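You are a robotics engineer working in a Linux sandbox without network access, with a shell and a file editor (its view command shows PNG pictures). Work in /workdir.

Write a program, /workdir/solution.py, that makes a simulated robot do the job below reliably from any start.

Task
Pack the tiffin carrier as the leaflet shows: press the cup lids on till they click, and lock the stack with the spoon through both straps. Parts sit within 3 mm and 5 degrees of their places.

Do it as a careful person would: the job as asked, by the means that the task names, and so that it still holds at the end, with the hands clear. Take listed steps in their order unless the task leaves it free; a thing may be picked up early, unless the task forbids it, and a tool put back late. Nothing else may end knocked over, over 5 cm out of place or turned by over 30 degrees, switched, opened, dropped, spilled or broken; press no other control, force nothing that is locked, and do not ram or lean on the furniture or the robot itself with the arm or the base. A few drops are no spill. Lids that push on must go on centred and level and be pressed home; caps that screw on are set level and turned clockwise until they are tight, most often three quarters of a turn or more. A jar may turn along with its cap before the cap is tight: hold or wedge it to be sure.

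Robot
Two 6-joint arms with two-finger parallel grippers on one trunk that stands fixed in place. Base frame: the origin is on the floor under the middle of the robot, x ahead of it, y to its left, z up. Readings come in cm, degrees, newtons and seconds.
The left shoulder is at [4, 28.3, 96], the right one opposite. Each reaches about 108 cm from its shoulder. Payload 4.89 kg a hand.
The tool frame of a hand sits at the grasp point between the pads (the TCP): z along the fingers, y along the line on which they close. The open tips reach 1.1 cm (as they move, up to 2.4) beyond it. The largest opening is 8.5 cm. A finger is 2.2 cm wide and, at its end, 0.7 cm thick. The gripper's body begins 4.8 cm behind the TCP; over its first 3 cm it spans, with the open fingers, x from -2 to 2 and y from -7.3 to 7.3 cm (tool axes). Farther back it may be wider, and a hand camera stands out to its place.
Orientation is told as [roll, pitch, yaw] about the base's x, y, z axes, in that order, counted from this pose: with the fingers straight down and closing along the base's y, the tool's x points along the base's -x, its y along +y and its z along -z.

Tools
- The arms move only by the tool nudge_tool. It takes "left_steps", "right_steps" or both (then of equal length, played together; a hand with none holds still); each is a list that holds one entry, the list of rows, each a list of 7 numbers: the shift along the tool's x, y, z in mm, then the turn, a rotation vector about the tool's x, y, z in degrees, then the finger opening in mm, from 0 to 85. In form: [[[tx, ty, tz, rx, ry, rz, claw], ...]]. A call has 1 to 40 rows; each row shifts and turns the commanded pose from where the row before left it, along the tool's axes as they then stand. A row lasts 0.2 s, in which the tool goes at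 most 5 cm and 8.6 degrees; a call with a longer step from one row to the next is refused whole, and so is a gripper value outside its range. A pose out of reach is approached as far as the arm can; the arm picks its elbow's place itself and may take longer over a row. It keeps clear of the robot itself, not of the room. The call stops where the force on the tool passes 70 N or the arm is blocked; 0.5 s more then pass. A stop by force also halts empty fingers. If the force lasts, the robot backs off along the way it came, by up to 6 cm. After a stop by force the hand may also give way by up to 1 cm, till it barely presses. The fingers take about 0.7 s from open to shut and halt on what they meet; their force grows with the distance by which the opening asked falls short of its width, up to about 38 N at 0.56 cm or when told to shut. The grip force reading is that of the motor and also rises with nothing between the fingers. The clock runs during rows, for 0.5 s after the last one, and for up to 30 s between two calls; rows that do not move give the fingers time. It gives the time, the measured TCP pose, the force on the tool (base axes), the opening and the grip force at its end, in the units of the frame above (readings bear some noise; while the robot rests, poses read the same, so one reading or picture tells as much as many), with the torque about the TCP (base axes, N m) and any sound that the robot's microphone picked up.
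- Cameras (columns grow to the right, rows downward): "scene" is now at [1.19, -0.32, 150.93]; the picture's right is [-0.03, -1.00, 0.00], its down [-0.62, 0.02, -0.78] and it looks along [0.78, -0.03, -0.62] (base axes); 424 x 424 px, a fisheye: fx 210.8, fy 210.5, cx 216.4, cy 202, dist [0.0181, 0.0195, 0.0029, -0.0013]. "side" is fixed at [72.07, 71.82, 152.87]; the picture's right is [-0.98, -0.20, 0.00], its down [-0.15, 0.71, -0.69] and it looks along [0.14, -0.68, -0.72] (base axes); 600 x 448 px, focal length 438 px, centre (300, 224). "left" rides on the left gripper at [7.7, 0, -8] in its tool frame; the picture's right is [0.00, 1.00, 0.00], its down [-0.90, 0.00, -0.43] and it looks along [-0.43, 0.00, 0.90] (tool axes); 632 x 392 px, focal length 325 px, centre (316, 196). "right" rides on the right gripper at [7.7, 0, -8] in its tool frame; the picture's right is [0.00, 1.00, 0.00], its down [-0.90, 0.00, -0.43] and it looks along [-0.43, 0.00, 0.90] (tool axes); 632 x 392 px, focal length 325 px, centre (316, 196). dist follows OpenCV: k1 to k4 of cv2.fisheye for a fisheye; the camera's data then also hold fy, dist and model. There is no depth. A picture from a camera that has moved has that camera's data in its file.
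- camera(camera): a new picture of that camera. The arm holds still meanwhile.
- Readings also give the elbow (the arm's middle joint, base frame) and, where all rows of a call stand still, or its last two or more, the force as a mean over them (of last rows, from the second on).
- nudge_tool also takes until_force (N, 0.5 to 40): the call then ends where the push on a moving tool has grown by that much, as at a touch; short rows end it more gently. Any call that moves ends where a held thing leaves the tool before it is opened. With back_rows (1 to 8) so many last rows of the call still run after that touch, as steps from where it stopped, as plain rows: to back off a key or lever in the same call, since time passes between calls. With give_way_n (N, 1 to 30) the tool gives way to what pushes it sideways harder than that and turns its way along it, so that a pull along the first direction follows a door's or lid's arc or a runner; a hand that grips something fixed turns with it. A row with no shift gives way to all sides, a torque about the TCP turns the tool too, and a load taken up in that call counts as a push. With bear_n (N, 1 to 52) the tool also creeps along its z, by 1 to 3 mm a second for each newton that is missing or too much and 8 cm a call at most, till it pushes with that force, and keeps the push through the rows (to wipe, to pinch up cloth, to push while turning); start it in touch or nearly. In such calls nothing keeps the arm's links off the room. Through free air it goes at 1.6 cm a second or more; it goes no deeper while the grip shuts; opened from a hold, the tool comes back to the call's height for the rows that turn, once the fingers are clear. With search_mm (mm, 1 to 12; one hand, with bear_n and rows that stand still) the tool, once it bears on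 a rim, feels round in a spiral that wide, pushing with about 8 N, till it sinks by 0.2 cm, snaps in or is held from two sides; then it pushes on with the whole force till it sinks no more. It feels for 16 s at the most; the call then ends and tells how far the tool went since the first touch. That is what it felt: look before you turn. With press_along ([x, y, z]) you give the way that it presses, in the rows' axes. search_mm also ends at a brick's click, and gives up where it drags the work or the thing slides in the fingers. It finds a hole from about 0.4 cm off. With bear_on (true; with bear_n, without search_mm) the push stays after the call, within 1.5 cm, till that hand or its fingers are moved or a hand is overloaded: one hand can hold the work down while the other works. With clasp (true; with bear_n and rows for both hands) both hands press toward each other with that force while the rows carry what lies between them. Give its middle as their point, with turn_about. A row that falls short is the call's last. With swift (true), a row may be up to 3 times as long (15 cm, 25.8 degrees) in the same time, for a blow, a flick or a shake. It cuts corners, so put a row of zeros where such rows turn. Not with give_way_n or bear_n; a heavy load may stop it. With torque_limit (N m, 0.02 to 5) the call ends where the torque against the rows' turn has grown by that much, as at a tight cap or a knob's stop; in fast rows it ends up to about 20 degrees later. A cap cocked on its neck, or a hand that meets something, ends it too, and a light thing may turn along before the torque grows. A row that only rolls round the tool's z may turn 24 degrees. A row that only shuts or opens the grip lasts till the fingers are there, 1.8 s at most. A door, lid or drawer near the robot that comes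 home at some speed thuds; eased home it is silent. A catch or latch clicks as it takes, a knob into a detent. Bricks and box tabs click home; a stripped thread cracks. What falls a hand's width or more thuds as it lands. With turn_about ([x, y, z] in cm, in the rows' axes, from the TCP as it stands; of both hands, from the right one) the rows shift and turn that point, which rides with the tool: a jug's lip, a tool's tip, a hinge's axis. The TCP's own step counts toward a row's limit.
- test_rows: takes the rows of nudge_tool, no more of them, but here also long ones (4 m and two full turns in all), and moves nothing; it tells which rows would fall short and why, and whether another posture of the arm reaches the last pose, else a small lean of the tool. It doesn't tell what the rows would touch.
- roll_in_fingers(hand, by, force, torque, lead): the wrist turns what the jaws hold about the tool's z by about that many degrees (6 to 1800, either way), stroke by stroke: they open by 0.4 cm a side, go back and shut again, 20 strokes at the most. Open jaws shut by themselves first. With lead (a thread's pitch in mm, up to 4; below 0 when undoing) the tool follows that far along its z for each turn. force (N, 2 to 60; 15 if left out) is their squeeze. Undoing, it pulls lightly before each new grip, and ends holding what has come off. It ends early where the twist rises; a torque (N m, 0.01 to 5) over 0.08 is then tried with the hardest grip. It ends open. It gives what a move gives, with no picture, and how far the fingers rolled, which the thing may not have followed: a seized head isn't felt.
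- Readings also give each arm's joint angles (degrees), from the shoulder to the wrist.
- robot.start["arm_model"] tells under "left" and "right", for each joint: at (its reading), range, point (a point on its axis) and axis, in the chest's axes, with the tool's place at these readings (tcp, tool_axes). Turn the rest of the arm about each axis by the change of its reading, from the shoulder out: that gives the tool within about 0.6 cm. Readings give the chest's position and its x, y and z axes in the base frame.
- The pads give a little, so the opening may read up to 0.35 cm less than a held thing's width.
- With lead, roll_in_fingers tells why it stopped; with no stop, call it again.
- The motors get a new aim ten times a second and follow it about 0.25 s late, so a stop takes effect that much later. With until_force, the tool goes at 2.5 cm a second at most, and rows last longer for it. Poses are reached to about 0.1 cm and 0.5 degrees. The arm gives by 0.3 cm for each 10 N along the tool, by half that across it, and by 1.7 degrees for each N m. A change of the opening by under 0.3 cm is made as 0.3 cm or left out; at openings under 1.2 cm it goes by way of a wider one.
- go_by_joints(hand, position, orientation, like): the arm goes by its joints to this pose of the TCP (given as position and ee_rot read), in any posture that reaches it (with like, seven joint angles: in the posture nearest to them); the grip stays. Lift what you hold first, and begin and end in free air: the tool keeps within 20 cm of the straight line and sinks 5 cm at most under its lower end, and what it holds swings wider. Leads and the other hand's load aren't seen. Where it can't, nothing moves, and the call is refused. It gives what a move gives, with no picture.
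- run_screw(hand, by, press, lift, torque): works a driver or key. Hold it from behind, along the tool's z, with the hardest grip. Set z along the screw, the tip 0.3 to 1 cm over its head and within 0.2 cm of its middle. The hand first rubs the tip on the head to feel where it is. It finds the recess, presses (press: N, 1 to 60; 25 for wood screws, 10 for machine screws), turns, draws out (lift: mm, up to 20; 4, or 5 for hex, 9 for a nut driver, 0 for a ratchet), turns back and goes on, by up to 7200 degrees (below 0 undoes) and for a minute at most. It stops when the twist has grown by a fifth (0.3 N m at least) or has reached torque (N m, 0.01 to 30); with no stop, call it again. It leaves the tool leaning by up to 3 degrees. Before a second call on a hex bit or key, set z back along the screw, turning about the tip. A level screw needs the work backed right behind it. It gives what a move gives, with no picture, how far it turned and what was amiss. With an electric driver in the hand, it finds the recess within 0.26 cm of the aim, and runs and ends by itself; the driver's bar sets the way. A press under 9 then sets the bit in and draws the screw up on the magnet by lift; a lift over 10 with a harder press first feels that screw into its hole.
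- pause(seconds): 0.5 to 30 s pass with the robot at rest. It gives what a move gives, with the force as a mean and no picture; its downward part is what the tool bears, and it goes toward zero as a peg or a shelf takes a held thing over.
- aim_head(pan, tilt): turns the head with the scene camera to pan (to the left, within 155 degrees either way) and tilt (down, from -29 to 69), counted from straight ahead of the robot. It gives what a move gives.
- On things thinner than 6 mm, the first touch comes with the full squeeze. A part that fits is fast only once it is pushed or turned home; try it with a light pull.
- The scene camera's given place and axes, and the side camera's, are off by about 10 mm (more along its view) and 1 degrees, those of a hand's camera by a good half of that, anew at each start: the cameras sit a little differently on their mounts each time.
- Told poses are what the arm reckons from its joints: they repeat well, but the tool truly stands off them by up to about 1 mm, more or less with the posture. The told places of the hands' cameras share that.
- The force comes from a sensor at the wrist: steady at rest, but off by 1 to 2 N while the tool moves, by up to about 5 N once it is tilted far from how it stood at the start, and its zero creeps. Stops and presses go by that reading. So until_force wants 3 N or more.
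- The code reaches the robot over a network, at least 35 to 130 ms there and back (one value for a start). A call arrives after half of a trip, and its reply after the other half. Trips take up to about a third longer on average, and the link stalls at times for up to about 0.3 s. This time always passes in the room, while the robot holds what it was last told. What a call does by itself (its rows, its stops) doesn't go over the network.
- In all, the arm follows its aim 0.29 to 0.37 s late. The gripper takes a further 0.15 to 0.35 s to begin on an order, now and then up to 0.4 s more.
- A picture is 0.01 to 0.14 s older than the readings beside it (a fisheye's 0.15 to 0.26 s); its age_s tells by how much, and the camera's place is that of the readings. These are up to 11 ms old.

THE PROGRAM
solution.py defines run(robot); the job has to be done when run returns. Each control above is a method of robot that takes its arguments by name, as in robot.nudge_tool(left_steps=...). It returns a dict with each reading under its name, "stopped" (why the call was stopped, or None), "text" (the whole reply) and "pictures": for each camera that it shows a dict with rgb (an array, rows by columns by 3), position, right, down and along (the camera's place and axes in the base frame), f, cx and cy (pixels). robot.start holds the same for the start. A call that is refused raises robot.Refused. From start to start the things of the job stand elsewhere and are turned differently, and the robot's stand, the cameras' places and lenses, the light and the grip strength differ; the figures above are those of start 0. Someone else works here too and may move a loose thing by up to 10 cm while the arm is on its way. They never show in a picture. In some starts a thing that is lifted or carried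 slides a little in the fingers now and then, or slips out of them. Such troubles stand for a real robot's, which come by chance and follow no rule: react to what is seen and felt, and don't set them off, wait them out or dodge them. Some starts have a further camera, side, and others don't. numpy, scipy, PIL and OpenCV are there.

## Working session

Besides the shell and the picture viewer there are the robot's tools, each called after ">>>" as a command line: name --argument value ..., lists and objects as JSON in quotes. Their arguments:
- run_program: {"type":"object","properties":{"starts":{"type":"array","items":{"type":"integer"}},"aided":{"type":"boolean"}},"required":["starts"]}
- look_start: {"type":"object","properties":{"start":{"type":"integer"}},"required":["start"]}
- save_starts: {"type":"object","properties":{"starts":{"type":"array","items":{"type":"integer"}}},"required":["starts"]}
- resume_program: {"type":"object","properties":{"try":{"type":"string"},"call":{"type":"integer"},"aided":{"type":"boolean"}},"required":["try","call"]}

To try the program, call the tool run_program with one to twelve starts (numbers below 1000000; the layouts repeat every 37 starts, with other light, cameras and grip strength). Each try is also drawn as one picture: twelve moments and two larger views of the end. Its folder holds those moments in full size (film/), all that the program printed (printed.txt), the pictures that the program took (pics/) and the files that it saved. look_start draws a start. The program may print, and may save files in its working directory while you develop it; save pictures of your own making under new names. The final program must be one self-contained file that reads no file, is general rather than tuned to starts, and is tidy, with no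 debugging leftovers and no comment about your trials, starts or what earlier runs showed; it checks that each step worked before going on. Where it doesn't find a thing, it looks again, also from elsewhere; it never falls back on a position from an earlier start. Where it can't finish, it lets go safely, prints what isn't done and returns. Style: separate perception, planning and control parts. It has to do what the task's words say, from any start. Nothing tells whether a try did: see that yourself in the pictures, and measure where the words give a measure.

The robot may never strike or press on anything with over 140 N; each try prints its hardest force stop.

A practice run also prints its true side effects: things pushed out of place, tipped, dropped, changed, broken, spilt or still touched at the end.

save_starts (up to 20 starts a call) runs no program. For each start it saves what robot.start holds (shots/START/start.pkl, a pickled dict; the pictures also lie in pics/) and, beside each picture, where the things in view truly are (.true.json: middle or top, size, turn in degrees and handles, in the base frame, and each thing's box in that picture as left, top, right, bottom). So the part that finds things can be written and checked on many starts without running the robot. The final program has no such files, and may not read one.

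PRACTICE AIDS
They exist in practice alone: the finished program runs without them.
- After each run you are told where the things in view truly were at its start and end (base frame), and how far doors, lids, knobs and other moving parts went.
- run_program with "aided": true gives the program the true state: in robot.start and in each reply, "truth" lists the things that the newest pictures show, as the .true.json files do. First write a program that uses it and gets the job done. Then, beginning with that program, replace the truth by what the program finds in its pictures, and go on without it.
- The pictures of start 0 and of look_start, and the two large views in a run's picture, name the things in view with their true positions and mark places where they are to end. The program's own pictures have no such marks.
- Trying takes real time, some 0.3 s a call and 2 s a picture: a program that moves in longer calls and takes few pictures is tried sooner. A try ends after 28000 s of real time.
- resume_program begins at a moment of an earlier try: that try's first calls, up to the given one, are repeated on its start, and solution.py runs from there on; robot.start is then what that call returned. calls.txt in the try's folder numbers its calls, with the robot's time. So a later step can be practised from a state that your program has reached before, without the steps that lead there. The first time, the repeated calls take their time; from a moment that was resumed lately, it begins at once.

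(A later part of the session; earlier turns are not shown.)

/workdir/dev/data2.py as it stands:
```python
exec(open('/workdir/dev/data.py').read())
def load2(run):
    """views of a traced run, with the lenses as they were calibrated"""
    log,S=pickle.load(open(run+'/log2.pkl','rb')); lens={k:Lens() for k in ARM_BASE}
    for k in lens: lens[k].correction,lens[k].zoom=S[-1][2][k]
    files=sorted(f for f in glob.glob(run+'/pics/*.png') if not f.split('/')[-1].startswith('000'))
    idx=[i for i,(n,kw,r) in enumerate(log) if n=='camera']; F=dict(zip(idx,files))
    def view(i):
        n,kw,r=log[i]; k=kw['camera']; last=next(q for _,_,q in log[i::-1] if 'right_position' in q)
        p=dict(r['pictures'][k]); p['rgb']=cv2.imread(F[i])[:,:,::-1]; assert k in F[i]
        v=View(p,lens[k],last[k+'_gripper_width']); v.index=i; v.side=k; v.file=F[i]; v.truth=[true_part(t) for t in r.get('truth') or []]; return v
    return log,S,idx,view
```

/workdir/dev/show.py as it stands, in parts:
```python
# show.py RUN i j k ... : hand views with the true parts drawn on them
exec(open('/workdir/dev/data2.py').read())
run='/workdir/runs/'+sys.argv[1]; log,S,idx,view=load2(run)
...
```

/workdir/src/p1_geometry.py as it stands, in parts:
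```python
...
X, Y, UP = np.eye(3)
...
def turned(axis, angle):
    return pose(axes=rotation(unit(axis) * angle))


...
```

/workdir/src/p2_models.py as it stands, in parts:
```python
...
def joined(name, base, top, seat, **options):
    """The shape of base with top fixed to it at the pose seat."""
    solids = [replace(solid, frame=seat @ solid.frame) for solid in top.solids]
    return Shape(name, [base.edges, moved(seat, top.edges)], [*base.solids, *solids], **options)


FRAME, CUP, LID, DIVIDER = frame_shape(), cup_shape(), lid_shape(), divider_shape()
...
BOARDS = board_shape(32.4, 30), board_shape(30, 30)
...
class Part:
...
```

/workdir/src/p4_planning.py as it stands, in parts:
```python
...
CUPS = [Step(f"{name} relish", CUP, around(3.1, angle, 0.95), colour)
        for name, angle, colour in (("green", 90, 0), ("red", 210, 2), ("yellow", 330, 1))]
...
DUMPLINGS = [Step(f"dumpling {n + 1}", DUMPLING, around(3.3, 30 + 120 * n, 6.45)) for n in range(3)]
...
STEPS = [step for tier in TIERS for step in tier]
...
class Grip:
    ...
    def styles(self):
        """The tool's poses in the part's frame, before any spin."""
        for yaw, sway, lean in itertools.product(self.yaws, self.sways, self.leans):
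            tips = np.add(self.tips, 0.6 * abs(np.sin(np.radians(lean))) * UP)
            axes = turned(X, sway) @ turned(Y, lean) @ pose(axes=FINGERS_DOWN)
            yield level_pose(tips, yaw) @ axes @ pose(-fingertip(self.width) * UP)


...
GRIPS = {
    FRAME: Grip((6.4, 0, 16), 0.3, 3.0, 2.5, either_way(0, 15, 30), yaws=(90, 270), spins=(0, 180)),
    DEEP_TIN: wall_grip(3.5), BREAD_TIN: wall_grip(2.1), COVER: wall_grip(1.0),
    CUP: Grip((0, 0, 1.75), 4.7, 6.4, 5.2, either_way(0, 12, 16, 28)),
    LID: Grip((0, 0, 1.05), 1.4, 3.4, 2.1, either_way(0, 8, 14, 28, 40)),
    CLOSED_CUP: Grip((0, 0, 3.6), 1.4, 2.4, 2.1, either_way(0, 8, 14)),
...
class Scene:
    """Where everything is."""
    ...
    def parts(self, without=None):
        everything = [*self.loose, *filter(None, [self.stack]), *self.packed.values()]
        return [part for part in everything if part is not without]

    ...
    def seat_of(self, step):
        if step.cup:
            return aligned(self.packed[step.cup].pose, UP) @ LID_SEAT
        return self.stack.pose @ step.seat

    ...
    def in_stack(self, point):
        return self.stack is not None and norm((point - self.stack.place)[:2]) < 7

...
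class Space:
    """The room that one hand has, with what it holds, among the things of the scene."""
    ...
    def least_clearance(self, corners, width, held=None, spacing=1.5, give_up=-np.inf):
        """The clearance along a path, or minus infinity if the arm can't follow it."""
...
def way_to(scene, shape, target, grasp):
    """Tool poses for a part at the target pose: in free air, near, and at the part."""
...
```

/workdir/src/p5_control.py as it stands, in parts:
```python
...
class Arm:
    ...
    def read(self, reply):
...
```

```bash
cd /workdir; for r in 015_start0 015_start5 015_start6 016_start0 016_start5 016_start6; do echo == $r; cut -c1-170 runs/$r/out.txt | head -30; done; sed -n '/^def main/,$p' runs/016_start5/solution.py | head -60; tail -40 runs/016_start5/solution.py
```

```text
== 015_start0
   best [(np.float64(0.9947452287562621), 0), (np.float64(0.9897383597340237), 15), (np.float64(0.9792325821063222), -15), (np.float64(0.9742261145168547), 30)]
[1] go right cmd [ 90.58 -21.    82.39] [ 0. -8.  0.] at [90.59, -20.94, 82.4] [-0.2, -8.1, 0.0] F [ 0.  -0.5  0.9] M [0.09, -0.01, 0.03] w 5.25 0.0  
     fried dumpling [90.9, -21.0, 77.4] 90.0 0 [75.6, 79.2]
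[3] go right cmd [ 90.58 -21.    78.89] [ 0. -8.  0.] at [90.57, -20.94, 78.86] [-0.2, -8.1, -0.1] F [ 0.2 -0.1  0.8] M [0.03, 0.05, 0.01] w 5.25 0.0  
CLAW 35
[4] grip right cmd [ 90.57 -20.94  78.86] [-0.2 -8.1 -0.1] at [90.57, -20.94, 78.84] [-0.2, -8.1, -0.1] F [ 0.   -0.12  1.21] M [0.1, -0.04, 0.03] w 3.51 0.4 stopped in r
[5] still right cmd [ 90.57 -20.94  78.86] [-0.2 -8.1 -0.1] at [90.57, -20.94, 78.85] [-0.2, -8.1, -0.1] F [ 0.01 -0.67  0.11] M [0.08, 0.01, 0.02] w 3.51 0.4  
[6] go right cmd [ 90.58 -21.    90.89] [ 0. -8.  0.] at [90.58, -20.99, 90.89] [-0.2, -8.2, -0.1] F [-0.6  0.   0.4] M [0.02, -0.08, 0.0] w 3.57 0.5  
     fried dumpling [90.9, -21.0, 89.5] 90.0 0 [87.7, 91.3]
[8] go right cmd [ 90.58 -21.    81.89] [ 0. -8.  0.] at [90.59, -21.0, 81.9] [-0.1, -8.0, 0.0] F [-0.5 -0.3  1.4] M [0.06, -0.06, 0.02] w 3.51 0.8  
     fried dumpling [90.9, -21.1, 80.4] 90.0 0 [78.6, 82.2]
[10] go right cmd [ 90.58 -21.    78.89] [ 0. -8.  0.] at [90.58, -21.01, 78.84] [-0.1, -8.1, 0.0] F [ 0.7  0.4 -0.1] M [-0.05, 0.1, 0.01] w 3.51 0.8  
[11] grip right cmd [ 90.58 -21.    78.89] [ 0. -8.  0.] at [90.59, -21.02, 78.84] [-0.1, -8.1, 0.0] F [0.6  0.39 0.22] M [-0.01, 0.05, 0.02] w 4.83 0.1  
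[12] go right cmd [ 90.58 -21.    82.89] [ 0. -8.  0.] at [90.57, -21.06, 82.78] [-0.1, -8.0, 0.0] F [1.  0.  0.5] M [0.01, 0.16, 0.0] w 4.83 0.0  
     fried dumpling [90.9, -21.1, 77.4] 90.0 0 [75.6, 79.2]
   best [(np.float64(0.9998543810580894), 0), (np.float64(0.9842995703521885), -15), (np.float64(0.9745892490554191), 15), (np.float64(0.9690434639864829), 30)]
[14] go right cmd [ 87.28 -28.4   82.39] [ 0. -8.  0.] at [87.33, -28.42, 82.35] [-0.1, -8.1, 0.0] F [-0.1  0.1  1. ] M [0.01, -0.01, 0.02] w 5.25 0.1  
     fried dumpling [87.6, -28.4, 77.4] -155.0 0 [75.6, 79.2]
[16] go right cmd [ 87.28 -28.4   78.89] [ 0. -8.  0.] at [87.33, -28.41, 78.83] [-0.1, -8.1, 0.0] F [ 0.  -0.2  1.8] M [0.06, 0.04, 0.04] w 5.25 0.2  
CLAW 34
[17] grip right cmd [ 87.33 -28.41  78.83] [-0.1 -8.1  0. ] at [87.31, -28.43, 78.91] [0.0, -8.1, 0.0] F [-0.31 -0.17  2.57] M [0.04, 0.04, 0.03] w 3.39 4.1  
[18] still right cmd [ 87.33 -28.41  78.83] [-0.1 -8.1  0. ] at [87.31, -28.43, 78.91] [0.0, -8.1, 0.0] F [-0.14 -0.21  4.34] M [0.04, 0.03, 0.03] w 3.39 3.9  
[19] go right cmd [ 87.28 -28.4   90.89] [ 0. -8.  0.] at [87.27, -28.41, 90.85] [0.0, -8.1, 0.0] F [ 0.5  0.2 -0.2] M [-0.02, 0.06, 0.0] w 3.39 3.7  
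     fried dumpling [87.5, -28.5, 89.4] -155.0 1 [87.5, 91.2]
[21] go right cmd [ 87.28 -28.4   81.89] [ 0. -8.  0.] at [87.28, -28.38, 81.87] [0.0, -8.1, 0.0] F [ 0.5 -0.3  1.1] M [0.09, 0.09, 0.01] w 3.39 3.2  
     fried dumpling [87.5, -28.4, 80.3] -155.0 1 [78.5, 82.2]
[23] go right cmd [ 87.28 -28.4   78.89] [ 0. -8.  0.] at [87.29, -28.37, 78.89] [0.0, -8.2, 0.0] F [ 1.3 -0.6  3.3] M [0.08, 0.14, 0.03] w 3.39 3.7  
[24] grip right cmd [ 87.28 -28.4   78.89] [ 0. -8.  0.] at [87.3, -28.38, 78.84] [0.0, -8.2, 0.0] F [ 0.46 -0.38  1.97] M [0.05, 0.02, 0.01] w 4.83 0.1  
[25] go right cmd [ 87.28 -28.4   82.89] [ 0. -8.  0.] at [87.28, -28.4, 82.83] [0.0, -8.2, 0.0] F [ 0.6  0.1 -0.2] M [-0.01, 0.07, 0.0] w 4.8 0.0  
     fried dumpling [87.6, -28.5, 77.4] -155.0 0 [75.6, 79.2]
== 015_start5
   best [(np.float64(0.9934241733422217), 0), (np.float64(0.9908969450403132), 15), (np.float64(0.9777563036197258), -15), (np.float64(0.9752280169199259), 30)]
[1] go right cmd [ 73.88 -21.    82.39] [ 0. -8.  0.] at [73.8, -21.03, 82.39] [0.0, -7.9, -0.2] F [-0.1  0.4  0.2] M [-0.04, -0.01, 0.0] w 5.25 0.0  
     fried dumpling [74.2, -21.0, 77.4] -81.0 0 [75.6, 79.2]
[3] go right cmd [ 73.88 -21.    78.89] [ 0. -8.  0.] at [73.87, -21.07, 78.9] [0.0, -7.9, -0.2] F [-0.4 -0.5  0.4] M [0.08, -0.05, 0.02] w 5.25 0.0  
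CLAW 32
[4] grip right cmd [ 73.87 -21.07  78.9 ] [-0.  -7.9 -0.2] at [73.86, -21.07, 78.9] [0.1, -7.9, -0.2] F [-0.62 -0.54  1.46] M [0.09, -0.06, 0.02] w 3.28 0.9 stopped in ro
[5] still right cmd [ 73.87 -21.07  78.9 ] [-0.  -7.9 -0.2] at [73.86, -21.07, 78.9] [0.1, -7.9, -0.2] F [-0.39 -0.55  0.35] M [0.05, -0.03, 0.03] w 3.28 0.8  
[6] go right cmd [ 73.88 -21.    90.89] [ 0. -8.  0.] at [73.82, -20.99, 90.87] [0.1, -8.0, -0.2] F [-0.6  0.4  0.3] M [-0.04, -0.07, -0.01] w 3.28 0.4  
     fried dumpling [74.2, -20.9, 89.4] -81.0 0 [87.6, 91.2]
[8] go right cmd [ 73.88 -21.    81.89] [ 0. -8.  0.] at [73.86, -21.06, 81.89] [0.1, -7.9, -0.2] F [-0.1  0.   0.8] M [0.02, 0.0, 0.02] w 3.28 0.8  
     fried dumpling [74.2, -21.0, 80.4] -81.0 0 [78.6, 82.2]
[10] go right cmd [ 73.88 -21.    78.89] [ 0. -8.  0.] at [73.88, -21.04, 78.88] [0.1, -7.9, -0.2] F [0.  0.7 0.2] M [-0.09, 0.0, 0.0] w 3.28 1.1  
[11] grip right cmd [ 73.88 -21.    78.89] [ 0. -8.  0.] at [73.88, -21.04, 78.89] [0.1, -7.9, -0.2] F [0.   0.49 0.59] M [-0.04, 0.0, 0.0] w 4.83 0.2  
[12] go right cmd [ 73.88 -21.    82.89] [ 0. -8.  0.] at [73.81, -21.07, 82.82] [0.1, -8.0, -0.2] F [ 0.5 -0.4  0.6] M [0.08, 0.09, 0.01] w 4.83 0.0  
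     fried dumpling [74.2, -21.0, 77.4] -81.0 0 [75.6, 79.2]
   best [(np.float64(0.9945226286491183), 0), (np.float64(0.9898641569758042), 15), (np.float64(0.9789165946986988), -15), (np.float64(0.9742594250918948), 30)]
[14] go right cmd [ 79.98 -21.7   82.39] [ 0. -8.  0.] at [79.96, -21.72, 82.38] [0.1, -7.9, -0.2] F [-0.6 -0.1  0.9] M [0.04, -0.08, 0.03] w 5.25 0.1  
     fried dumpling [80.3, -21.7, 77.4] -69.0 0 [75.6, 79.2]
[16] go right cmd [ 79.98 -21.7   78.89] [ 0. -8.  0.] at [79.95, -21.73, 78.83] [0.1, -7.9, -0.2] F [-0.5  0.4  0.4] M [-0.04, -0.07, 0.0] w 5.25 0.0  
CLAW 30
[17] grip right cmd [ 79.95 -21.73  78.83] [ 0.1 -7.9 -0.2] at [79.93, -21.73, 78.86] [0.0, -8.0, -0.2] F [-0.84  0.14  1.95] M [0.01, -0.03, 0.02] w 3.09 1.3 stopped in 
[18] still right cmd [ 79.95 -21.73  78.83] [ 0.1 -7.9 -0.2] at [79.93, -21.73, 78.86] [0.0, -8.0, -0.2] F [-0.37  0.01  0.62] M [0.01, -0.03, 0.02] w 3.04 1.5  
[19] go right cmd [ 79.98 -21.7   90.89] [ 0. -8.  0.] at [79.96, -21.63, 90.93] [0.0, -8.0, -0.2] F [-0.5 -0.5 -0.3] M [0.09, -0.08, -0.01] w 3.04 1.4  
     fried dumpling [80.3, -21.6, 89.5] -70.0 1 [87.6, 91.3]
[21] go right cmd [ 79.98 -21.7   81.89] [ 0. -8.  0.] at [79.98, -21.65, 81.94] [0.0, -8.0, -0.2] F [0.4 0.9 1.2] M [-0.1, 0.08, 0.01] w 3.04 1.5  
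     fried dumpling [80.3, -21.6, 80.4] -70.0 1 [78.6, 82.2]
[23] go right cmd [ 79.98 -21.7   78.89] [ 0. -8.  0.] at [79.95, -21.69, 78.87] [0.0, -8.0, -0.2] F [-0.1 -0.1  0.6] M [0.04, 0.0, 0.04] w 3.04 1.6  
[24] grip right cmd [ 79.98 -21.7   78.89] [ 0. -8.  0.] at [79.95, -21.69, 78.86] [0.0, -8.0, -0.2] F [ 0.07 -0.4   0.74] M [0.09, 0.01, 0.04] w 4.83 0.1  
[25] go right cmd [ 79.98 -21.7   82.89] [ 0. -8.  0.] at [79.96, -21.73, 82.85] [0.0, -8.0, -0.2] F [-0.2 -0.1 -0.5] M [0.03, -0.04, 0.0] w 4.81 0.1  
     fried dumpling [80.3, -21.6, 77.4] -70.0 0 [75.6, 79.2]
== 015_start6
   best [(np.float64(0.962588408491708), -30), (np.float64(0.9594189803616306), 45), (np.float64(0.9470595724389684), -45), (np.float64(0.9438984792338998), 60)]
[1] go right cmd [ 79.52 -20.64  82.39] [  0.  -8. -30.] at [79.55, -20.68, 82.42] [0.1, -8.1, -30.1] F [ 0.2 -0.1  0.3] M [0.01, 0.03, 0.0] w 5.25 0.2  
     fried dumpling [79.8, -20.8, 77.4] 91.0 0 [75.6, 79.2]
[3] go right cmd [ 79.52 -20.64  78.89] [  0.  -8. -30.] at [79.5, -20.68, 78.93] [0.1, -8.1, -30.1] F [-0.1  0.4  0.5] M [-0.07, -0.03, -0.02] w 5.25 0.1  
CLAW 38
[4] grip right cmd [ 79.5  -20.68  78.93] [  0.1  -8.1 -30.1] at [79.49, -20.67, 78.89] [0.1, -8.1, -30.1] F [-0.54  0.1   1.11] M [-0.05, -0.05, -0.01] w 3.8 0.0 stopped
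[5] still right cmd [ 79.5  -20.68  78.93] [  0.1  -8.1 -30.1] at [79.49, -20.67, 78.9] [0.1, -8.1, -30.1] F [-0.18  0.16  0.5 ] M [-0.03, -0.03, 0.0] w 3.84 0.5  
[6] go right cmd [ 79.52 -20.64  90.89] [  0.  -8. -30.] at [79.5, -20.68, 90.82] [0.1, -8.1, -30.1] F [-0.5  0.2 -0.5] M [-0.03, -0.08, -0.03] w 3.84 0.5  
     fried dumpling [79.8, -20.8, 89.3] 91.0 0 [87.5, 91.1]
[8] go right cmd [ 79.52 -20.64  81.89] [  0.  -8. -30.] at [79.54, -20.61, 81.86] [0.0, -8.1, -30.1] F [-0.3  0.1  0.4] M [-0.02, -0.03, 0.0] w 3.84 0.2  
     fried dumpling [79.9, -20.8, 80.3] 91.0 0 [78.5, 82.1]
[10] go right cmd [ 79.52 -20.64  78.89] [  0.  -8. -30.] at [79.53, -20.64, 78.85] [0.1, -8.1, -30.1] F [-0.2  0.2  0.9] M [-0.01, -0.06, 0.0] w 3.84 0.2  
[11] grip right cmd [ 79.52 -20.64  78.89] [  0.  -8. -30.] at [79.52, -20.63, 78.84] [0.1, -8.1, -30.1] F [-0.24  0.15  0.69] M [0.0, -0.05, 0.01] w 4.81 0.2  
[12] go right cmd [ 79.52 -20.64  82.89] [  0.  -8. -30.] at [79.51, -20.63, 82.84] [0.1, -8.1, -30.1] F [-0.7  0.1  0. ] M [-0.03, -0.11, -0.02] w 4.81 0.0  
     fried dumpling [79.8, -20.8, 77.4] 91.0 0 [75.6, 79.2]
   best [(np.float64(0.953983825673841), 45), (np.float64(0.9523940194703554), -45), (np.float64(0.9384836162036939), 60), (np.float64(0.8491930225970428), 0)]
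[14] go right cmd [ 79.67 -27.83  82.39] [-0. -8. 45.] at [79.68, -27.86, 82.32] [-0.1, -7.9, 45.1] F [-0.4  0.7  0.4] M [-0.09, -0.06, -0.01] w 5.25 0.0  
     fried dumpling [79.9, -27.6, 77.4] 131.0 0 [75.6, 79.2]
[16] go right cmd [ 79.67 -27.83  78.89] [-0. -8. 45.] at [79.68, -27.86, 78.82] [-0.1, -7.9, 45.1] F [-0.2  0.5  0.3] M [-0.07, -0.03, -0.01] w 5.25 0.1  
CLAW 37
[17] grip right cmd [ 79.68 -27.86  78.82] [-0.1 -7.9 45.1] at [79.68, -27.86, 78.86] [-0.1, -7.9, 45.1] F [0.04 0.4  0.78] M [-0.04, 0.01, 0.0] w 3.67 2.0  
[18] still right cmd [ 79.68 -27.86  78.82] [-0.1 -7.9 45.1] at [79.68, -27.86, 78.86] [-0.1, -7.9, 45.1] F [0.01 0.41 1.16] M [-0.07, -0.02, 0.0] w 3.67 1.5  
[19] go right cmd [ 79.67 -27.83  90.89] [-0. -8. 45.] at [79.7, -27.84, 90.94] [-0.2, -7.9, 45.1] F [ 0.   0.5 -0.5] M [-0.07, -0.01, -0.04] w 3.63 1.2  
     fried dumpling [79.9, -27.6, 89.5] 131.0 0 [87.7, 91.3]
[21] go right cmd [ 79.67 -27.83  81.89] [-0. -8. 45.] at [79.69, -27.85, 81.94] [0.0, -7.8, 45.1] F [-0.3  0.3 -0.2] M [-0.04, -0.06, -0.01] w 3.63 1.7  
     fried dumpling [79.9, -27.6, 80.4] 131.0 0 [78.6, 82.3]
[23] go right cmd [ 79.67 -27.83  78.89] [-0. -8. 45.] at [79.69, -27.83, 78.86] [-0.1, -7.9, 45.1] F [-0.3  0.3  0.3] M [-0.04, -0.04, -0.01] w 3.63 1.1  
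[24] grip right cmd [ 79.67 -27.83  78.89] [-0. -8. 45.] at [79.69, -27.83, 78.86] [-0.1, -7.9, 45.1] F [-0.07  0.37  0.49] M [-0.07, -0.05, 0.0] w 4.81 0.0  
[25] go right cmd [ 79.67 -27.83  82.89] [-0. -8. 45.] at [79.7, -27.85, 82.9] [-0.1, -7.9, 45.1] F [ 0.  -0.2 -0.3] M [0.03, -0.02, -0.02] w 4.81 0.0  
     fried dumpling [79.9, -27.6, 77.4] 131.0 0 [75.6, 79.2]
== 016_start0
   best [(np.float64(0.9947452287562621), 0), (np.float64(0.9897383597340237), 15), (np.float64(0.9792325821063222), -15), (np.float64(0.9742261145168547), 30)]
[1] go right cmd [ 90.58 -21.    82.39] [ 0. -8.  0.] at [90.59, -20.94, 82.4] [-0.2, -8.1, 0.0] F [ 0.  -0.5  0.9] M [0.09, -0.01, 0.03] w 5.25 0.0  
     fried dumpling [90.9, -21.0, 77.4] 90.0 0 [75.6, 79.2]
[3] go right cmd [ 90.58 -21.    78.89] [ 0. -8.  0.] at [90.57, -20.94, 78.86] [-0.2, -8.1, -0.1] F [ 0.2 -0.1  0.8] M [0.03, 0.05, 0.01] w 5.25 0.0  
CLAW 35
[4] grip right cmd [ 90.57 -20.94  78.86] [-0.2 -8.1 -0.1] at [90.58, -20.94, 78.86] [-0.2, -8.1, -0.1] F [0.18 0.05 0.76] M [0.01, 0.09, 0.01] w 4.83 0.1  
[5] grip right cmd [ 90.57 -20.94  78.86] [-0.2 -8.1 -0.1] at [90.57, -20.94, 78.86] [-0.2, -8.1, -0.1] F [0.19 0.04 0.78] M [-0.02, 0.05, 0.01] w 4.44 0.0  
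[6] grip right cmd [ 90.57 -20.94  78.86] [-0.2 -8.1 -0.1] at [90.58, -20.94, 78.86] [-0.2, -8.1, -0.1] F [0.16 0.07 0.78] M [-0.02, 0.03, 0.0] w 4.11 0.0  
[7] grip right cmd [ 90.57 -20.94  78.86] [-0.2 -8.1 -0.1] at [90.56, -20.94, 78.9] [-0.2, -8.1, -0.1] F [0.03 0.05 1.23] M [-0.03, 0.06, 0.0] w 3.96 0.1  
[8] grip right cmd [ 90.57 -20.94  78.86] [-0.2 -8.1 -0.1] at [90.55, -20.94, 78.84] [-0.2, -8.1, -0.1] F [0.09 0.04 1.48] M [0.13, 0.0, 0.03] w 3.63 1.0 stopped in row 1
[9] still right cmd [ 90.57 -20.94  78.86] [-0.2 -8.1 -0.1] at [90.55, -20.94, 78.85] [-0.2, -8.1, -0.1] F [-0.14 -0.4   0.63] M [0.08, -0.01, 0.02] w 3.57 1.0  
[10] go right cmd [ 90.58 -21.    90.89] [ 0. -8.  0.] at [90.56, -20.95, 90.81] [-0.2, -8.1, -0.1] F [0.5 0.  0.1] M [0.01, 0.07, 0.01] w 3.57 0.2  
     fried dumpling [90.9, -21.0, 89.4] 90.0 0 [87.6, 91.2]
[12] go right cmd [ 90.58 -21.    81.89] [ 0. -8.  0.] at [90.56, -21.02, 81.89] [-0.2, -8.1, -0.1] F [ 0.5 -0.6  0.7] M [0.11, 0.09, 0.01] w 3.57 0.4  
     fried dumpling [90.9, -21.1, 80.5] 90.0 0 [78.7, 82.3]
[14] go right cmd [ 90.58 -21.    78.89] [ 0. -8.  0.] at [90.57, -21.01, 78.84] [-0.2, -8.1, -0.1] F [ 0.1 -0.3  1.3] M [0.05, 0.04, 0.02] w 3.57 0.3  
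[15] grip right cmd [ 90.58 -21.    78.89] [ 0. -8.  0.] at [90.57, -21.0, 78.84] [-0.2, -8.1, -0.1] F [ 0.15 -0.17  0.88] M [0.07, -0.01, 0.03] w 4.83 0.0  
[16] go right cmd [ 90.58 -21.    82.89] [ 0. -8.  0.] at [90.57, -21.05, 82.78] [-0.2, -8.1, -0.1] F [ 0.3 -0.4 -0.6] M [0.07, 0.04, 0.02] w 4.83 0.1  
     fried dumpling [90.9, -21.1, 77.4] 90.0 0 [75.6, 79.2]
   best [(np.float64(0.9998543810580894), 0), (np.float64(0.9842995703521885), -15), (np.float64(0.9745892490554191), 15), (np.float64(0.9690434639864829), 30)]
[18] go right cmd [ 87.28 -28.4   82.39] [ 0. -8.  0.] at [87.29, -28.44, 82.31] [0.0, -7.9, -0.1] F [-0.4 -0.2  0.4] M [0.04, -0.06, 0.01] w 5.25 0.1  
     fried dumpling [87.6, -28.4, 77.4] -155.0 0 [75.6, 79.2]
[20] go right cmd [ 87.28 -28.4   78.89] [ 0. -8.  0.] at [87.29, -28.42, 78.83] [0.0, -7.9, -0.1] F [-0.3 -0.3  0.6] M [0.05, -0.03, 0.03] w 5.25 0.1  
CLAW 35
[21] grip right cmd [ 87.29 -28.42  78.83] [ 0.  -7.9 -0.1] at [87.29, -28.41, 78.84] [0.0, -8.0, -0.1] F [-0.35 -0.16  0.86] M [0.02, -0.04, 0.03] w 4.83 0.1  
[22] grip right cmd [ 87.29 -28.42  78.83] [ 0.  -7.9 -0.1] at [87.29, -28.42, 78.84] [0.0, -8.0, -0.1] F [-0.36 -0.18  0.88] M [0.06, -0.04, 0.03] w 4.44 0.0  
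[23] grip right cmd [ 87.29 -28.42  78.83] [ 0.  -7.9 -0.1] at [87.29, -28.42, 78.84] [0.0, -8.0, -0.1] F [-0.35 -0.15  0.87] M [0.04, -0.03, 0.02] w 4.11 0.0  
[24] grip right cmd [ 87.29 -28.42  78.83] [ 0.  -7.9 -0.1] at [87.29, -28.42, 78.86] [0.0, -8.0, -0.1] F [-0.39 -0.22  1.14] M [0.04, -0.07, 0.02] w 3.87 0.5  
[25] grip right cmd [ 87.29 -28.42  78.83] [ 0.  -7.9 -0.1] at [87.27, -28.41, 78.82] [-0.1, -8.0, -0.1] F [-0.41 -0.29  1.9 ] M [0.01, 0.05, 0.02] w 3.57 0.5 stopped in 
[26] still right cmd [ 87.29 -28.42  78.83] [ 0.  -7.9 -0.1] at [87.28, -28.41, 78.83] [-0.1, -8.0, -0.1] F [ 0.24 -0.21  0.67] M [0.03, 0.09, 0.02] w 3.57 0.8  
== 016_start5
   best [(np.float64(0.9934241733422217), 0), (np.float64(0.9908969450403132), 15), (np.float64(0.9777563036197258), -15), (np.float64(0.9752280169199259), 30)]
[1] go right cmd [ 73.88 -21.    82.39] [ 0. -8.  0.] at [73.85, -21.04, 82.4] [0.0, -8.0, -0.2] F [-0.6  1.  -0.1] M [-0.12, -0.09, -0.01] w 5.25 0.0  
     fried dumpling [74.2, -21.0, 77.4] -81.0 0 [75.6, 79.2]
[3] go right cmd [ 73.88 -21.    78.89] [ 0. -8.  0.] at [73.9, -21.08, 78.93] [0.1, -8.1, -0.2] F [-0.7 -0.8  0.4] M [0.13, -0.08, 0.03] w 5.25 0.0  
CLAW 33
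[4] grip right cmd [ 73.9  -21.08  78.93] [ 0.1 -8.1 -0.2] at [73.91, -21.08, 78.93] [0.1, -8.1, -0.2] F [-0.53 -0.8   0.47] M [0.14, -0.04, 0.03] w 4.64 0.1  
[5] grip right cmd [ 73.9  -21.08  78.93] [ 0.1 -8.1 -0.2] at [73.91, -21.08, 78.93] [0.1, -8.1, -0.2] F [-0.54 -0.76  0.46] M [0.13, -0.03, 0.04] w 4.24 0.0  
[6] grip right cmd [ 73.9  -21.08  78.93] [ 0.1 -8.1 -0.2] at [73.91, -21.08, 78.93] [0.1, -8.1, -0.2] F [-0.54 -0.72  0.48] M [0.08, -0.07, 0.03] w 3.93 0.1  
[7] grip right cmd [ 73.9  -21.08  78.93] [ 0.1 -8.1 -0.2] at [73.9, -21.08, 78.98] [0.1, -8.1, -0.2] F [-0.73 -0.72  1.3 ] M [0.13, -0.04, 0.04] w 3.53 2.0  
[8] grip right cmd [ 73.9  -21.08  78.93] [ 0.1 -8.1 -0.2] at [73.89, -21.08, 78.98] [0.1, -8.1, -0.2] F [-0.81 -0.77  2.85] M [0.12, -0.09, 0.03] w 3.36 4.3  
[9] still right cmd [ 73.9  -21.08  78.93] [ 0.1 -8.1 -0.2] at [73.9, -21.08, 78.98] [0.1, -8.1, -0.2] F [-0.83 -0.73  3.14] M [0.13, -0.03, 0.04] w 3.36 4.0  
[10] go right cmd [ 73.88 -21.    90.89] [ 0. -8.  0.] at [73.83, -21.02, 90.83] [0.0, -7.8, 0.3] F [-1.  -0.1 -0.6] M [0.03, -0.15, 0.01] w 3.36 3.8  
     fried dumpling [74.1, -20.9, 89.3] -81.0 0 [87.5, 91.1]
[12] go right cmd [ 73.88 -21.    81.89] [ 0. -8.  0.] at [73.82, -21.03, 81.85] [0.0, -7.8, 0.3] F [-0.6 -0.3 -0.1] M [0.06, -0.09, 0.02] w 3.36 4.0  
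     fried dumpling [74.1, -20.9, 80.3] -80.0 0 [78.4, 82.1]
[14] go right cmd [ 73.88 -21.    78.89] [ 0. -8.  0.] at [73.85, -21.0, 78.93] [0.0, -7.9, 0.3] F [-0.7 -0.5  2.7] M [0.05, -0.04, 0.03] w 3.36 3.9  
[15] grip right cmd [ 73.88 -21.    78.89] [ 0. -8.  0.] at [73.84, -21.0, 78.82] [0.0, -7.9, 0.3] F [0.3  0.34 0.86] M [-0.06, 0.09, 0.0] w 4.77 0.0  
[16] go right cmd [ 73.88 -21.    82.89] [ 0. -8.  0.] at [73.8, -21.01, 82.78] [0.0, -7.9, 0.3] F [ 0.1 -0.2  0.4] M [0.05, 0.03, 0.0] w 4.77 0.1  
     fried dumpling [74.1, -20.9, 77.4] -80.0 0 [75.6, 79.2]
   best [(np.float64(0.9945226286491183), 0), (np.float64(0.9898641569758042), 15), (np.float64(0.9789165946986988), -15), (np.float64(0.9742594250918948), 30)]
[18] go right cmd [ 79.98 -21.7   82.39] [ 0. -8.  0.] at [79.94, -21.67, 82.35] [0.0, -7.9, 0.3] F [-0.1  0.3  0.2] M [-0.02, 0.0, 0.01] w 5.17 0.0  
     fried dumpling [80.3, -21.7, 77.4] -69.0 0 [75.6, 79.2]
[20] go right cmd [ 79.98 -21.7   78.89] [ 0. -8.  0.] at [79.96, -21.66, 78.78] [0.0, -7.8, 0.3] F [-1.4 -0.6  0.2] M [0.1, -0.21, 0.03] w 5.17 0.0  
CLAW 33
[21] grip right cmd [ 79.96 -21.66  78.78] [ 0.  -7.8  0.3] at [79.96, -21.66, 78.78] [0.0, -7.9, 0.3] F [-1.43 -0.75  0.14] M [0.13, -0.22, 0.04] w 4.56 0.1  
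[22] grip right cmd [ 79.96 -21.66  78.78] [ 0.  -7.8  0.3] at [79.96, -21.66, 78.78] [0.0, -7.9, 0.3] F [-1.42 -0.76  0.16] M [0.14, -0.19, 0.03] w 4.28 0.1  
[23] grip right cmd [ 79.96 -21.66  78.78] [ 0.  -7.8  0.3] at [79.96, -21.66, 78.78] [0.0, -7.9, 0.3] F [-1.42 -0.77  0.18] M [0.13, -0.22, 0.02] w 3.97 0.1  
[24] grip right cmd [ 79.96 -21.66  78.78] [ 0.  -7.8  0.3] at [79.95, -21.66, 78.83] [0.0, -7.9, 0.3] F [-1.53 -0.84  0.74] M [0.15, -0.17, 0.04] w 3.59 1.6  
[25] grip right cmd [ 79.96 -21.66  78.78] [ 0.  -7.8  0.3] at [79.94, -21.66, 78.78] [0.0, -7.9, 0.3] F [-1.46 -0.8   0.92] M [0.15, -0.16, 0.04] w 3.36 1.8 stopped in r
[26] still right cmd [ 79.96 -21.66  78.78] [ 0.  -7.8  0.3] at [79.94, -21.66, 78.78] [0.0, -7.9, 0.3] F [-1.33 -0.81 -0.04] M [0.14, -0.17, 0.05] w 3.36 1.2  
== 016_start6
   best [(np.float64(0.962588408491708), -30), (np.float64(0.9594189803616306), 45), (np.float64(0.9470595724389684), -45), (np.float64(0.9438984792338998), 60)]
[1] go right cmd [ 79.52 -20.64  82.39] [  0.  -8. -30.] at [79.55, -20.68, 82.42] [0.1, -8.1, -30.1] F [ 0.2 -0.1  0.3] M [0.01, 0.03, 0.0] w 5.25 0.2  
     fried dumpling [79.8, -20.8, 77.4] 91.0 0 [75.6, 79.2]
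[3] go right cmd [ 79.52 -20.64  78.89] [  0.  -8. -30.] at [79.5, -20.68, 78.93] [0.1, -8.1, -30.1] F [-0.1  0.4  0.5] M [-0.07, -0.03, -0.02] w 5.25 0.1  
CLAW 37
[4] grip right cmd [ 79.5  -20.68  78.93] [  0.1  -8.1 -30.1] at [79.5, -20.68, 78.93] [0.1, -8.1, -30.1] F [-0.39  0.14  0.49] M [-0.02, -0.06, -0.01] w 4.64 0.0  
[5] grip right cmd [ 79.5  -20.68  78.93] [  0.1  -8.1 -30.1] at [79.5, -20.68, 78.93] [0.1, -8.1, -30.1] F [-0.39  0.17  0.48] M [-0.01, -0.1, 0.0] w 4.33 0.1  
[6] grip right cmd [ 79.5  -20.68  78.93] [  0.1  -8.1 -30.1] at [79.5, -20.68, 78.93] [0.1, -8.1, -30.1] F [-0.38  0.2   0.47] M [-0.03, -0.06, -0.01] w 4.03 0.0  
[7] grip right cmd [ 79.5  -20.68  78.93] [  0.1  -8.1 -30.1] at [79.48, -20.67, 78.9] [0.1, -8.1, -30.1] F [-0.65  0.17  1.53] M [-0.05, 0.02, -0.01] w 3.93 0.2  
[8] still right cmd [ 79.5  -20.68  78.93] [  0.1  -8.1 -30.1] at [79.49, -20.67, 78.9] [0.1, -8.1, -30.1] F [-0.1   0.33  0.67] M [-0.07, 0.0, -0.01] w 3.76 0.8 stopped 
[9] go right cmd [ 79.52 -20.64  90.89] [  0.  -8. -30.] at [79.53, -20.66, 90.84] [0.1, -8.1, -30.1] F [ 0.  -0.2  0.3] M [0.05, 0.01, -0.01] w 3.76 0.5  
     fried dumpling [79.8, -20.8, 89.4] 91.0 0 [87.6, 91.2]
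[11] go right cmd [ 79.52 -20.64  81.89] [  0.  -8. -30.] at [79.47, -20.63, 81.88] [0.1, -8.1, -30.1] F [-0.1  0.4  0.1] M [-0.07, 0.0, -0.02] w 3.76 0.3  
     fried dumpling [79.8, -20.8, 80.4] 91.0 0 [78.6, 82.2]
[13] go right cmd [ 79.52 -20.64  78.89] [  0.  -8. -30.] at [79.47, -20.61, 78.8] [0.1, -8.1, -30.1] F [0.  0.2 1.3] M [-0.01, -0.03, 0.01] w 3.72 0.1  
[14] grip right cmd [ 79.52 -20.64  78.89] [  0.  -8. -30.] at [79.47, -20.61, 78.8] [0.1, -8.1, -30.1] F [-0.21  0.17  1.07] M [0.0, -0.04, 0.01] w 4.83 0.1  
[15] go right cmd [ 79.52 -20.64  82.89] [  0.  -8. -30.] at [79.54, -20.59, 82.82] [0.1, -8.2, -30.1] F [0.  0.5 0.4] M [-0.08, 0.0, -0.03] w 4.83 0.1  
     fried dumpling [79.8, -20.8, 77.4] 91.0 0 [75.6, 79.2]
   best [(np.float64(0.953983825673841), 45), (np.float64(0.9523940194703554), -45), (np.float64(0.9384836162036939), 60), (np.float64(0.8491930225970428), 0)]
[17] go right cmd [ 79.67 -27.83  82.39] [-0. -8. 45.] at [79.69, -27.81, 82.34] [-0.1, -7.9, 45.1] F [0.2 0.2 0. ] M [-0.02, 0.01, 0.01] w 5.25 0.0  
     fried dumpling [79.9, -27.6, 77.4] 131.0 0 [75.6, 79.2]
[19] go right cmd [ 79.67 -27.83  78.89] [-0. -8. 45.] at [79.69, -27.84, 78.82] [-0.1, -7.9, 45.1] F [ 0.   0.1 -0.1] M [0.01, -0.01, 0.0] w 5.25 0.0  
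CLAW 37
[20] grip right cmd [ 79.69 -27.84  78.82] [-0.1 -7.9 45.1] at [79.68, -27.84, 78.81] [-0.1, -7.9, 45.1] F [-0.08  0.2   0.1 ] M [0.0, -0.05, 0.0] w 4.64 0.0  
[21] grip right cmd [ 79.69 -27.84  78.82] [-0.1 -7.9 45.1] at [79.68, -27.84, 78.81] [-0.1, -7.9, 45.1] F [-0.08  0.2   0.1 ] M [-0.02, -0.02, 0.0] w 4.33 0.1  
[22] grip right cmd [ 79.69 -27.84  78.82] [-0.1 -7.9 45.1] at [79.68, -27.84, 78.81] [-0.1, -7.9, 45.1] F [-0.08  0.25  0.11] M [0.03, -0.03, 0.0] w 4.03 0.0  
[23] grip right cmd [ 79.69 -27.84  78.82] [-0.1 -7.9 45.1] at [79.68, -27.85, 78.85] [-0.1, -7.9, 45.1] F [-0.12  0.16  0.58] M [-0.01, -0.03, -0.01] w 3.67 1.5  
[24] still right cmd [ 79.69 -27.84  78.82] [-0.1 -7.9 45.1] at [79.68, -27.85, 78.85] [-0.1, -7.9, 45.1] F [-0.11  0.12  1.01] M [0.0, 0.0, -0.01] w 3.67 1.5  
[25] go right cmd [ 79.67 -27.83  90.89] [-0. -8. 45.] at [79.63, -27.87, 90.86] [-0.1, -7.9, 45.1] F [ 0.1 -0.4 -0.6] M [0.06, -0.02, 0.0] w 3.67 1.1  
     fried dumpling [79.8, -27.6, 89.4] 131.0 0 [87.6, 91.2]
def main(robot):
    R=Arm(robot,'right');L=Arm(robot,'left')
    tr=robot.start['truth']; ds=[t for t in tr if t['name']=='fried dumpling']
    sp=[t for t in tr if t['name']=='locking spoon'][0]['centre']
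    claws={92.3:(37,37,37),103.3:(35,35,35),93.2:(33,33,33)}[sp[0]]
    for d,claw in zip(ds,claws):
        OB=np.concatenate([ringp(t['centre'],min(t['size'][:2])/2,t['foot_top_z'][1]) for t in tr if t is not d and t['name'] in('fried dumpling','relish cup','relish cup lid','tiffin divider')])
        hd=[t for t in tr if t['name']=='tiffin handle'][0]; OB=np.r_[OB,[np.array(hd['centre'])+[x,y,z] for x in(-1.7,1.7) for y in np.arange(-7.4,7.5,.5) for z in(-2.5,0)]]
        cc=np.array(d['centre']); f=lambda y: tips_at(cc-[0,0,.8],oriented(y,-8),3.6)
        G=f(best_yaw(R,f,5.2,OB,range(-60,61,15),(0,2)))
        R.go(shifted(R.cmd,[0,0,104-R.cmd[2,3]]),shifted(G,[0,0,24]),shifted(G,[0,0,3.5]),claw=52); t=where(R,'fried dumpling',cc); G=shifted(G,np.array(t['centre'])-cc); cc=np.array(t['centre'])
        R.go(shifted(G,[0,0,3.5]),G,until_force=5); print('CLAW',claw); [R.grip(claw+3.2*k) for k in(4,3,2,1,0) if claw+3.2*k<48]; R.still(); R.go(shifted(G,[0,0,12])); where(R,'fried dumpling',cc)
        R.go(shifted(G,[-8,0,12]),shifted(G,[0,0,12]),shifted(G,[0,0,3])); where(R,'fried dumpling',cc)
        R.go(G,step=.5,still=1); R.grip(48); R.go(shifted(G,[0,0,4])); where(R,'fried dumpling',cc)
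def run(robot):
    import contextlib,traceback
    robot=Rec(robot)
    with open('out.txt','w') as f, contextlib.redirect_stdout(f):
        try: main(robot)
        except Exception: print(traceback.format_exc())
    robot.save()
    a=np.radians(np.arange(0,360,3)); return np.c_[c[0]+r*np.cos(a),c[1]+r*np.sin(a),z+0*a]
def straps(c,yaw): return np.array([np.r_[c[:2],z]+sx*x*heading(yaw)+y*heading(yaw+90) for sx in(1,-1) for x in(6.25,6.55) for z in np.arange(74,92.6,.5) for y in np.linspace(-1,1,3)])
def best_yaw(arm,f,w,P,yaws=range(-180,180,10),ups=(0,2,4,7,10,13)):
    sc=[(min(min(gap(shifted(f(y),[0,0,u]),w,P)[0] for u in ups),1.)-abs(ik(arm.side,f(y))[1])/1000,y) for y in yaws]
    print('   best',sorted(sc)[::-1][:4]); return max(sc)[1]
def where(arm,name,near):
    t=truth(arm.r.camera(camera=arm.side),name,np.array(near)); print('    ',t['name'],t['centre'],t['yaw'],t['tilt'],t['foot_top_z']); return t
class Rec:
    """dev only: records every call"""
    def __init__(s,robot):
        s._r=robot; s.start=robot.start; s.Refused=robot.Refused; s.log=[('start',{},robot.start)]
    def __getattr__(s,n):
        f=getattr(s._r,n)
        def g(**kw):
            r=f(**kw); s.log.append((n,kw,r)); return r
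        return g
    def save(s,name='log.pkl'):
        import pickle
        pickle.dump(s.log,open(name,'wb'))
def main(robot):
    R=Arm(robot,'right');L=Arm(robot,'left')
    tr=robot.start['truth']; ds=[t for t in tr if t['name']=='fried dumpling']
    sp=[t for t in tr if t['name']=='locking spoon'][0]['centre']
    claws={92.3:(37,37,37),103.3:(35,35,35),93.2:(33,33,33)}[sp[0]]
    for d,claw in zip(ds,claws):
        OB=np.concatenate([ringp(t['centre'],min(t['size'][:2])/2,t['foot_top_z'][1]) for t in tr if t is not d and t['name'] in('fried dumpling','relish cup','relish cup lid','tiffin divider')])
        hd=[t for t in tr if t['name']=='tiffin handle'][0]; OB=np.r_[OB,[np.array(hd['centre'])+[x,y,z] for x in(-1.7,1.7) for y in np.arange(-7.4,7.5,.5) for z in(-2.5,0)]]
        cc=np.array(d['centre']); f=lambda y: tips_at(cc-[0,0,.8],oriented(y,-8),3.6)
        G=f(best_yaw(R,f,5.2,OB,range(-60,61,15),(0,2)))
        R.go(shifted(R.cmd,[0,0,104-R.cmd[2,3]]),shifted(G,[0,0,24]),shifted(G,[0,0,3.5]),claw=52); t=where(R,'fried dumpling',cc); G=shifted(G,np.array(t['centre'])-cc); cc=np.array(t['centre'])
        R.go(shifted(G,[0,0,3.5]),G,until_force=5); print('CLAW',claw); [R.grip(claw+3.2*k) for k in(4,3,2,1,0) if claw+3.2*k<48]; R.still(); R.go(shifted(G,[0,0,12])); where(R,'fried dumpling',cc)
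        R.go(shifted(G,[-8,0,12]),shifted(G,[0,0,12]),shifted(G,[0,0,3])); where(R,'fried dumpling',cc)
        R.go(G,step=.5,still=1); R.grip(48); R.go(shifted(G,[0,0,4])); where(R,'fried dumpling',cc)
def run(robot):
    import contextlib,traceback
    robot=Rec(robot)
    with open('out.txt','w') as f, contextlib.redirect_stdout(f):
        try: main(robot)
        except Exception: print(traceback.format_exc())
    robot.save()
```

```bash
cd /workdir; cat >> dev/data2.py <<'E'
SHAPES={v.name:v for v in list(globals().values()) if isinstance(v,Shape)}
ST={s.name:s for s in STEPS}
def scene_at(S,call):
    d=[s[1] for s in S if s[0]<=call][-1]; P=lambda t:Part(SHAPES[t[0]],np.array(t[1]),t[2],t[3])
    sc=Scene([Part(b,np.array(T)) for b,T in zip(BOARDS,d['boards'])]); sc.loose=[P(t) for t in d['loose']]; sc.frame_missing=False
    sc.done=[ST[n] for n in d['done']]; sc.packed={ST[n]:P(t) for n,t in d['packed'].items()}
    if d['stack']:
        sc.stack=Part(FRAME,np.array(d['stack']))
        for s in sc.done[1:]:
            if s.shape.radius>6: sc.stack.shape=joined('stack',sc.stack.shape,s.shape,s.seat)
    return sc
E
cat > /tmp/a.py <<'E'
exec(open('/workdir/dev/data2.py').read())
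def scan(sc,step,leans,sways,tips,release,spins=range(0,360,5)):
    g=GRIPS[step.shape]; sp=Space(sc,'right'); out=[]
    for lean in leans:
      for sway in sways:
        st=next(replace(g,leans=(lean,),sways=(sway,),tips=(0,0,tips)).styles())
        r=[(sp.least_clearance(way_to(sc,step.shape,sc.seat_of(step),turned(UP,s)@st),release,give_up=-.4),s) for s in spins]
        c,s=max(r); way=way_to(sc,step.shape,sc.seat_of(step),turned(UP,s)@st)
        who=[]
        for p in sc.parts():
            if sc.in_stack(p.place):
                q=Space(sc,'right'); q.points=p.surface; who.append(round(float(q.least_clearance(way,release)),2))
        out.append(f'{lean}/{sway}:{c:.2f}@{s}{who}')
    print(step.name,tips,release,' '.join(out))
log,S,idx,view=load2('/workdir/runs/021_start2'); sc=scene_at(S,186)
for tips,rel in ((1.75,5.2),(2.1,5.2),(1.75,5.05)): scan(sc,CUPS[2],(-20,-16,-12,-8,0,8,12,16,20),(0,),tips,rel)
log,S,idx,view=load2('/workdir/runs/021_start7'); sc=scene_at(S,367)
for d in DUMPLINGS[::2]:
  for tips in (1.2,.9,.6): scan(sc,d,(-16,-12,-8,-3,0,3,8,12,16),(0,),tips,4.4)
E
OMP_NUM_THREADS=1 python3 /tmp/a.py | cut -c1-450
```

```text
yellow relish 1.75 5.2 -20/0:-0.38@70[-0.38, 0.2, -0.38] -16/0:-0.39@60[-0.39, -0.1, -0.38] -12/0:-0.39@60[-0.39, -0.17, -0.31] -8/0:0.19@330[0.19, 0.99, 0.9] 0/0:-0.35@175[-0.35, -0.01, 2.28] 8/0:0.21@155[0.21, 0.74, 1.14] 12/0:-0.02@165[-0.02, 0.12, 1.52] 16/0:-0.39@240[-0.39, -0.1, -0.38] 20/0:-0.38@250[-0.38, 0.2, -0.38]
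yellow relish 2.1 5.2 -20/0:-0.38@70[-0.38, 0.25, -0.28] -16/0:-0.33@5[-0.25, -0.33, 2.08] -12/0:-0.38@5[-0.38, -0.33, 2.16] -8/0:0.19@330[0.19, 1.04, 0.95] 0/0:-0.35@175[-0.35, -0.01, 2.28] 8/0:0.21@155[0.21, 0.79, 1.18] 12/0:0.05@165[0.05, 0.19, 1.59] 16/0:-0.38@250[-0.38, 0.24, -0.28] 20/0:-0.38@250[-0.38, 0.25, -0.28]
yellow relish 1.75 5.05 -20/0:-0.43@15[-0.43, -0.36, 1.34] -16/0:-0.41@350[-inf, -inf, -inf] -12/0:-0.40@5[-0.3, -0.4, 2.04] -8/0:0.19@330[0.19, 0.99, 0.9] 0/0:-0.35@175[-0.35, -0.01, 2.24] 8/0:0.25@160[0.25, 0.48, 1.36] 12/0:0.03@165[0.03, 0.12, 1.49] 16/0:-0.46@245[-0.46, 0.09, -0.4] 20/0:-0.45@255[-0.44, 0.47, -0.45]
dumpling 1 1.2 4.4 -16/0:0.23@30[0.35, 0.23] -12/0:0.23@30[0.31, 0.23] -8/0:0.04@30[0.04, 0.23] -3/0:-0.21@0[-0.2, -0.21] 0/0:-0.23@190[-0.23, -0.06] 3/0:-0.00@195[-0.0, -0.0] 8/0:0.06@205[0.06, 0.13] 12/0:0.23@210[0.31, 0.23] 16/0:0.23@210[0.35, 0.23]
dumpling 1 0.9 4.4 -16/0:0.07@30[0.07, 0.19] -12/0:0.05@30[0.05, 0.22] -8/0:0.00@30[0.0, 0.23] -3/0:-0.34@25[-0.34, 0.16] 0/0:-0.28@190[-0.28, -0.14] 3/0:-0.14@195[-0.14, -0.11] 8/0:0.00@210[0.0, 0.23] 12/0:0.05@210[0.05, 0.22] 16/0:0.07@210[0.07, 0.19]
dumpling 1 0.6 4.4 -16/0:-0.08@30[-0.08, 0.1] -12/0:-0.16@30[-0.16, 0.19] -8/0:-0.23@30[-0.23, 0.23] -3/0:-0.38@25[-0.38, 0.15] 0/0:-0.42@195[-0.42, -0.11] 3/0:-0.38@205[-0.38, 0.15] 8/0:-0.23@210[-0.23, 0.23] 12/0:-0.16@210[-0.16, 0.19] 16/0:-0.08@210[-0.08, 0.1]
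dumpling 3 1.2 4.4 -16/0:-0.09@250[-0.09, -0.09] -12/0:-0.05@250[-0.0, -0.05] -8/0:-0.14@240[-0.11, -0.14] -3/0:0.21@270[0.21, 0.33] 0/0:0.09@270[0.09, 0.35] 3/0:0.21@90[0.21, 0.33] 8/0:-0.11@120[-0.11, -0.05] 12/0:-0.05@70[-0.0, -0.05] 16/0:-0.09@70[-0.09, -0.09]
dumpling 3 0.9 4.4 -16/0:-0.32@230[-0.32, -0.27] -12/0:-0.20@255[-0.2, -0.08] -8/0:-0.18@250[-0.18, -0.13] -3/0:-0.08@270[-0.08, 0.31] 0/0:-0.12@275[-0.12, 0.36] 3/0:-0.08@90[-0.08, 0.31] 8/0:-0.18@70[-0.18, -0.13] 12/0:-0.20@75[-0.2, -0.08] 16/0:-0.30@120[-0.3, -0.15]
dumpling 3 0.6 4.4 -16/0:-0.39@255[-0.39, -0.08] -12/0:-0.29@260[-0.29, -0.14] -8/0:-0.35@260[-0.35, -0.06] -3/0:-0.36@270[-0.36, 0.3] 0/0:-0.42@275[-0.42, 0.36] 3/0:-0.36@90[-0.36, 0.3] 8/0:-0.33@100[-0.33, -0.03] 12/0:-0.29@80[-0.29, -0.14] 16/0:-0.39@75[-0.39, -0.08]
```

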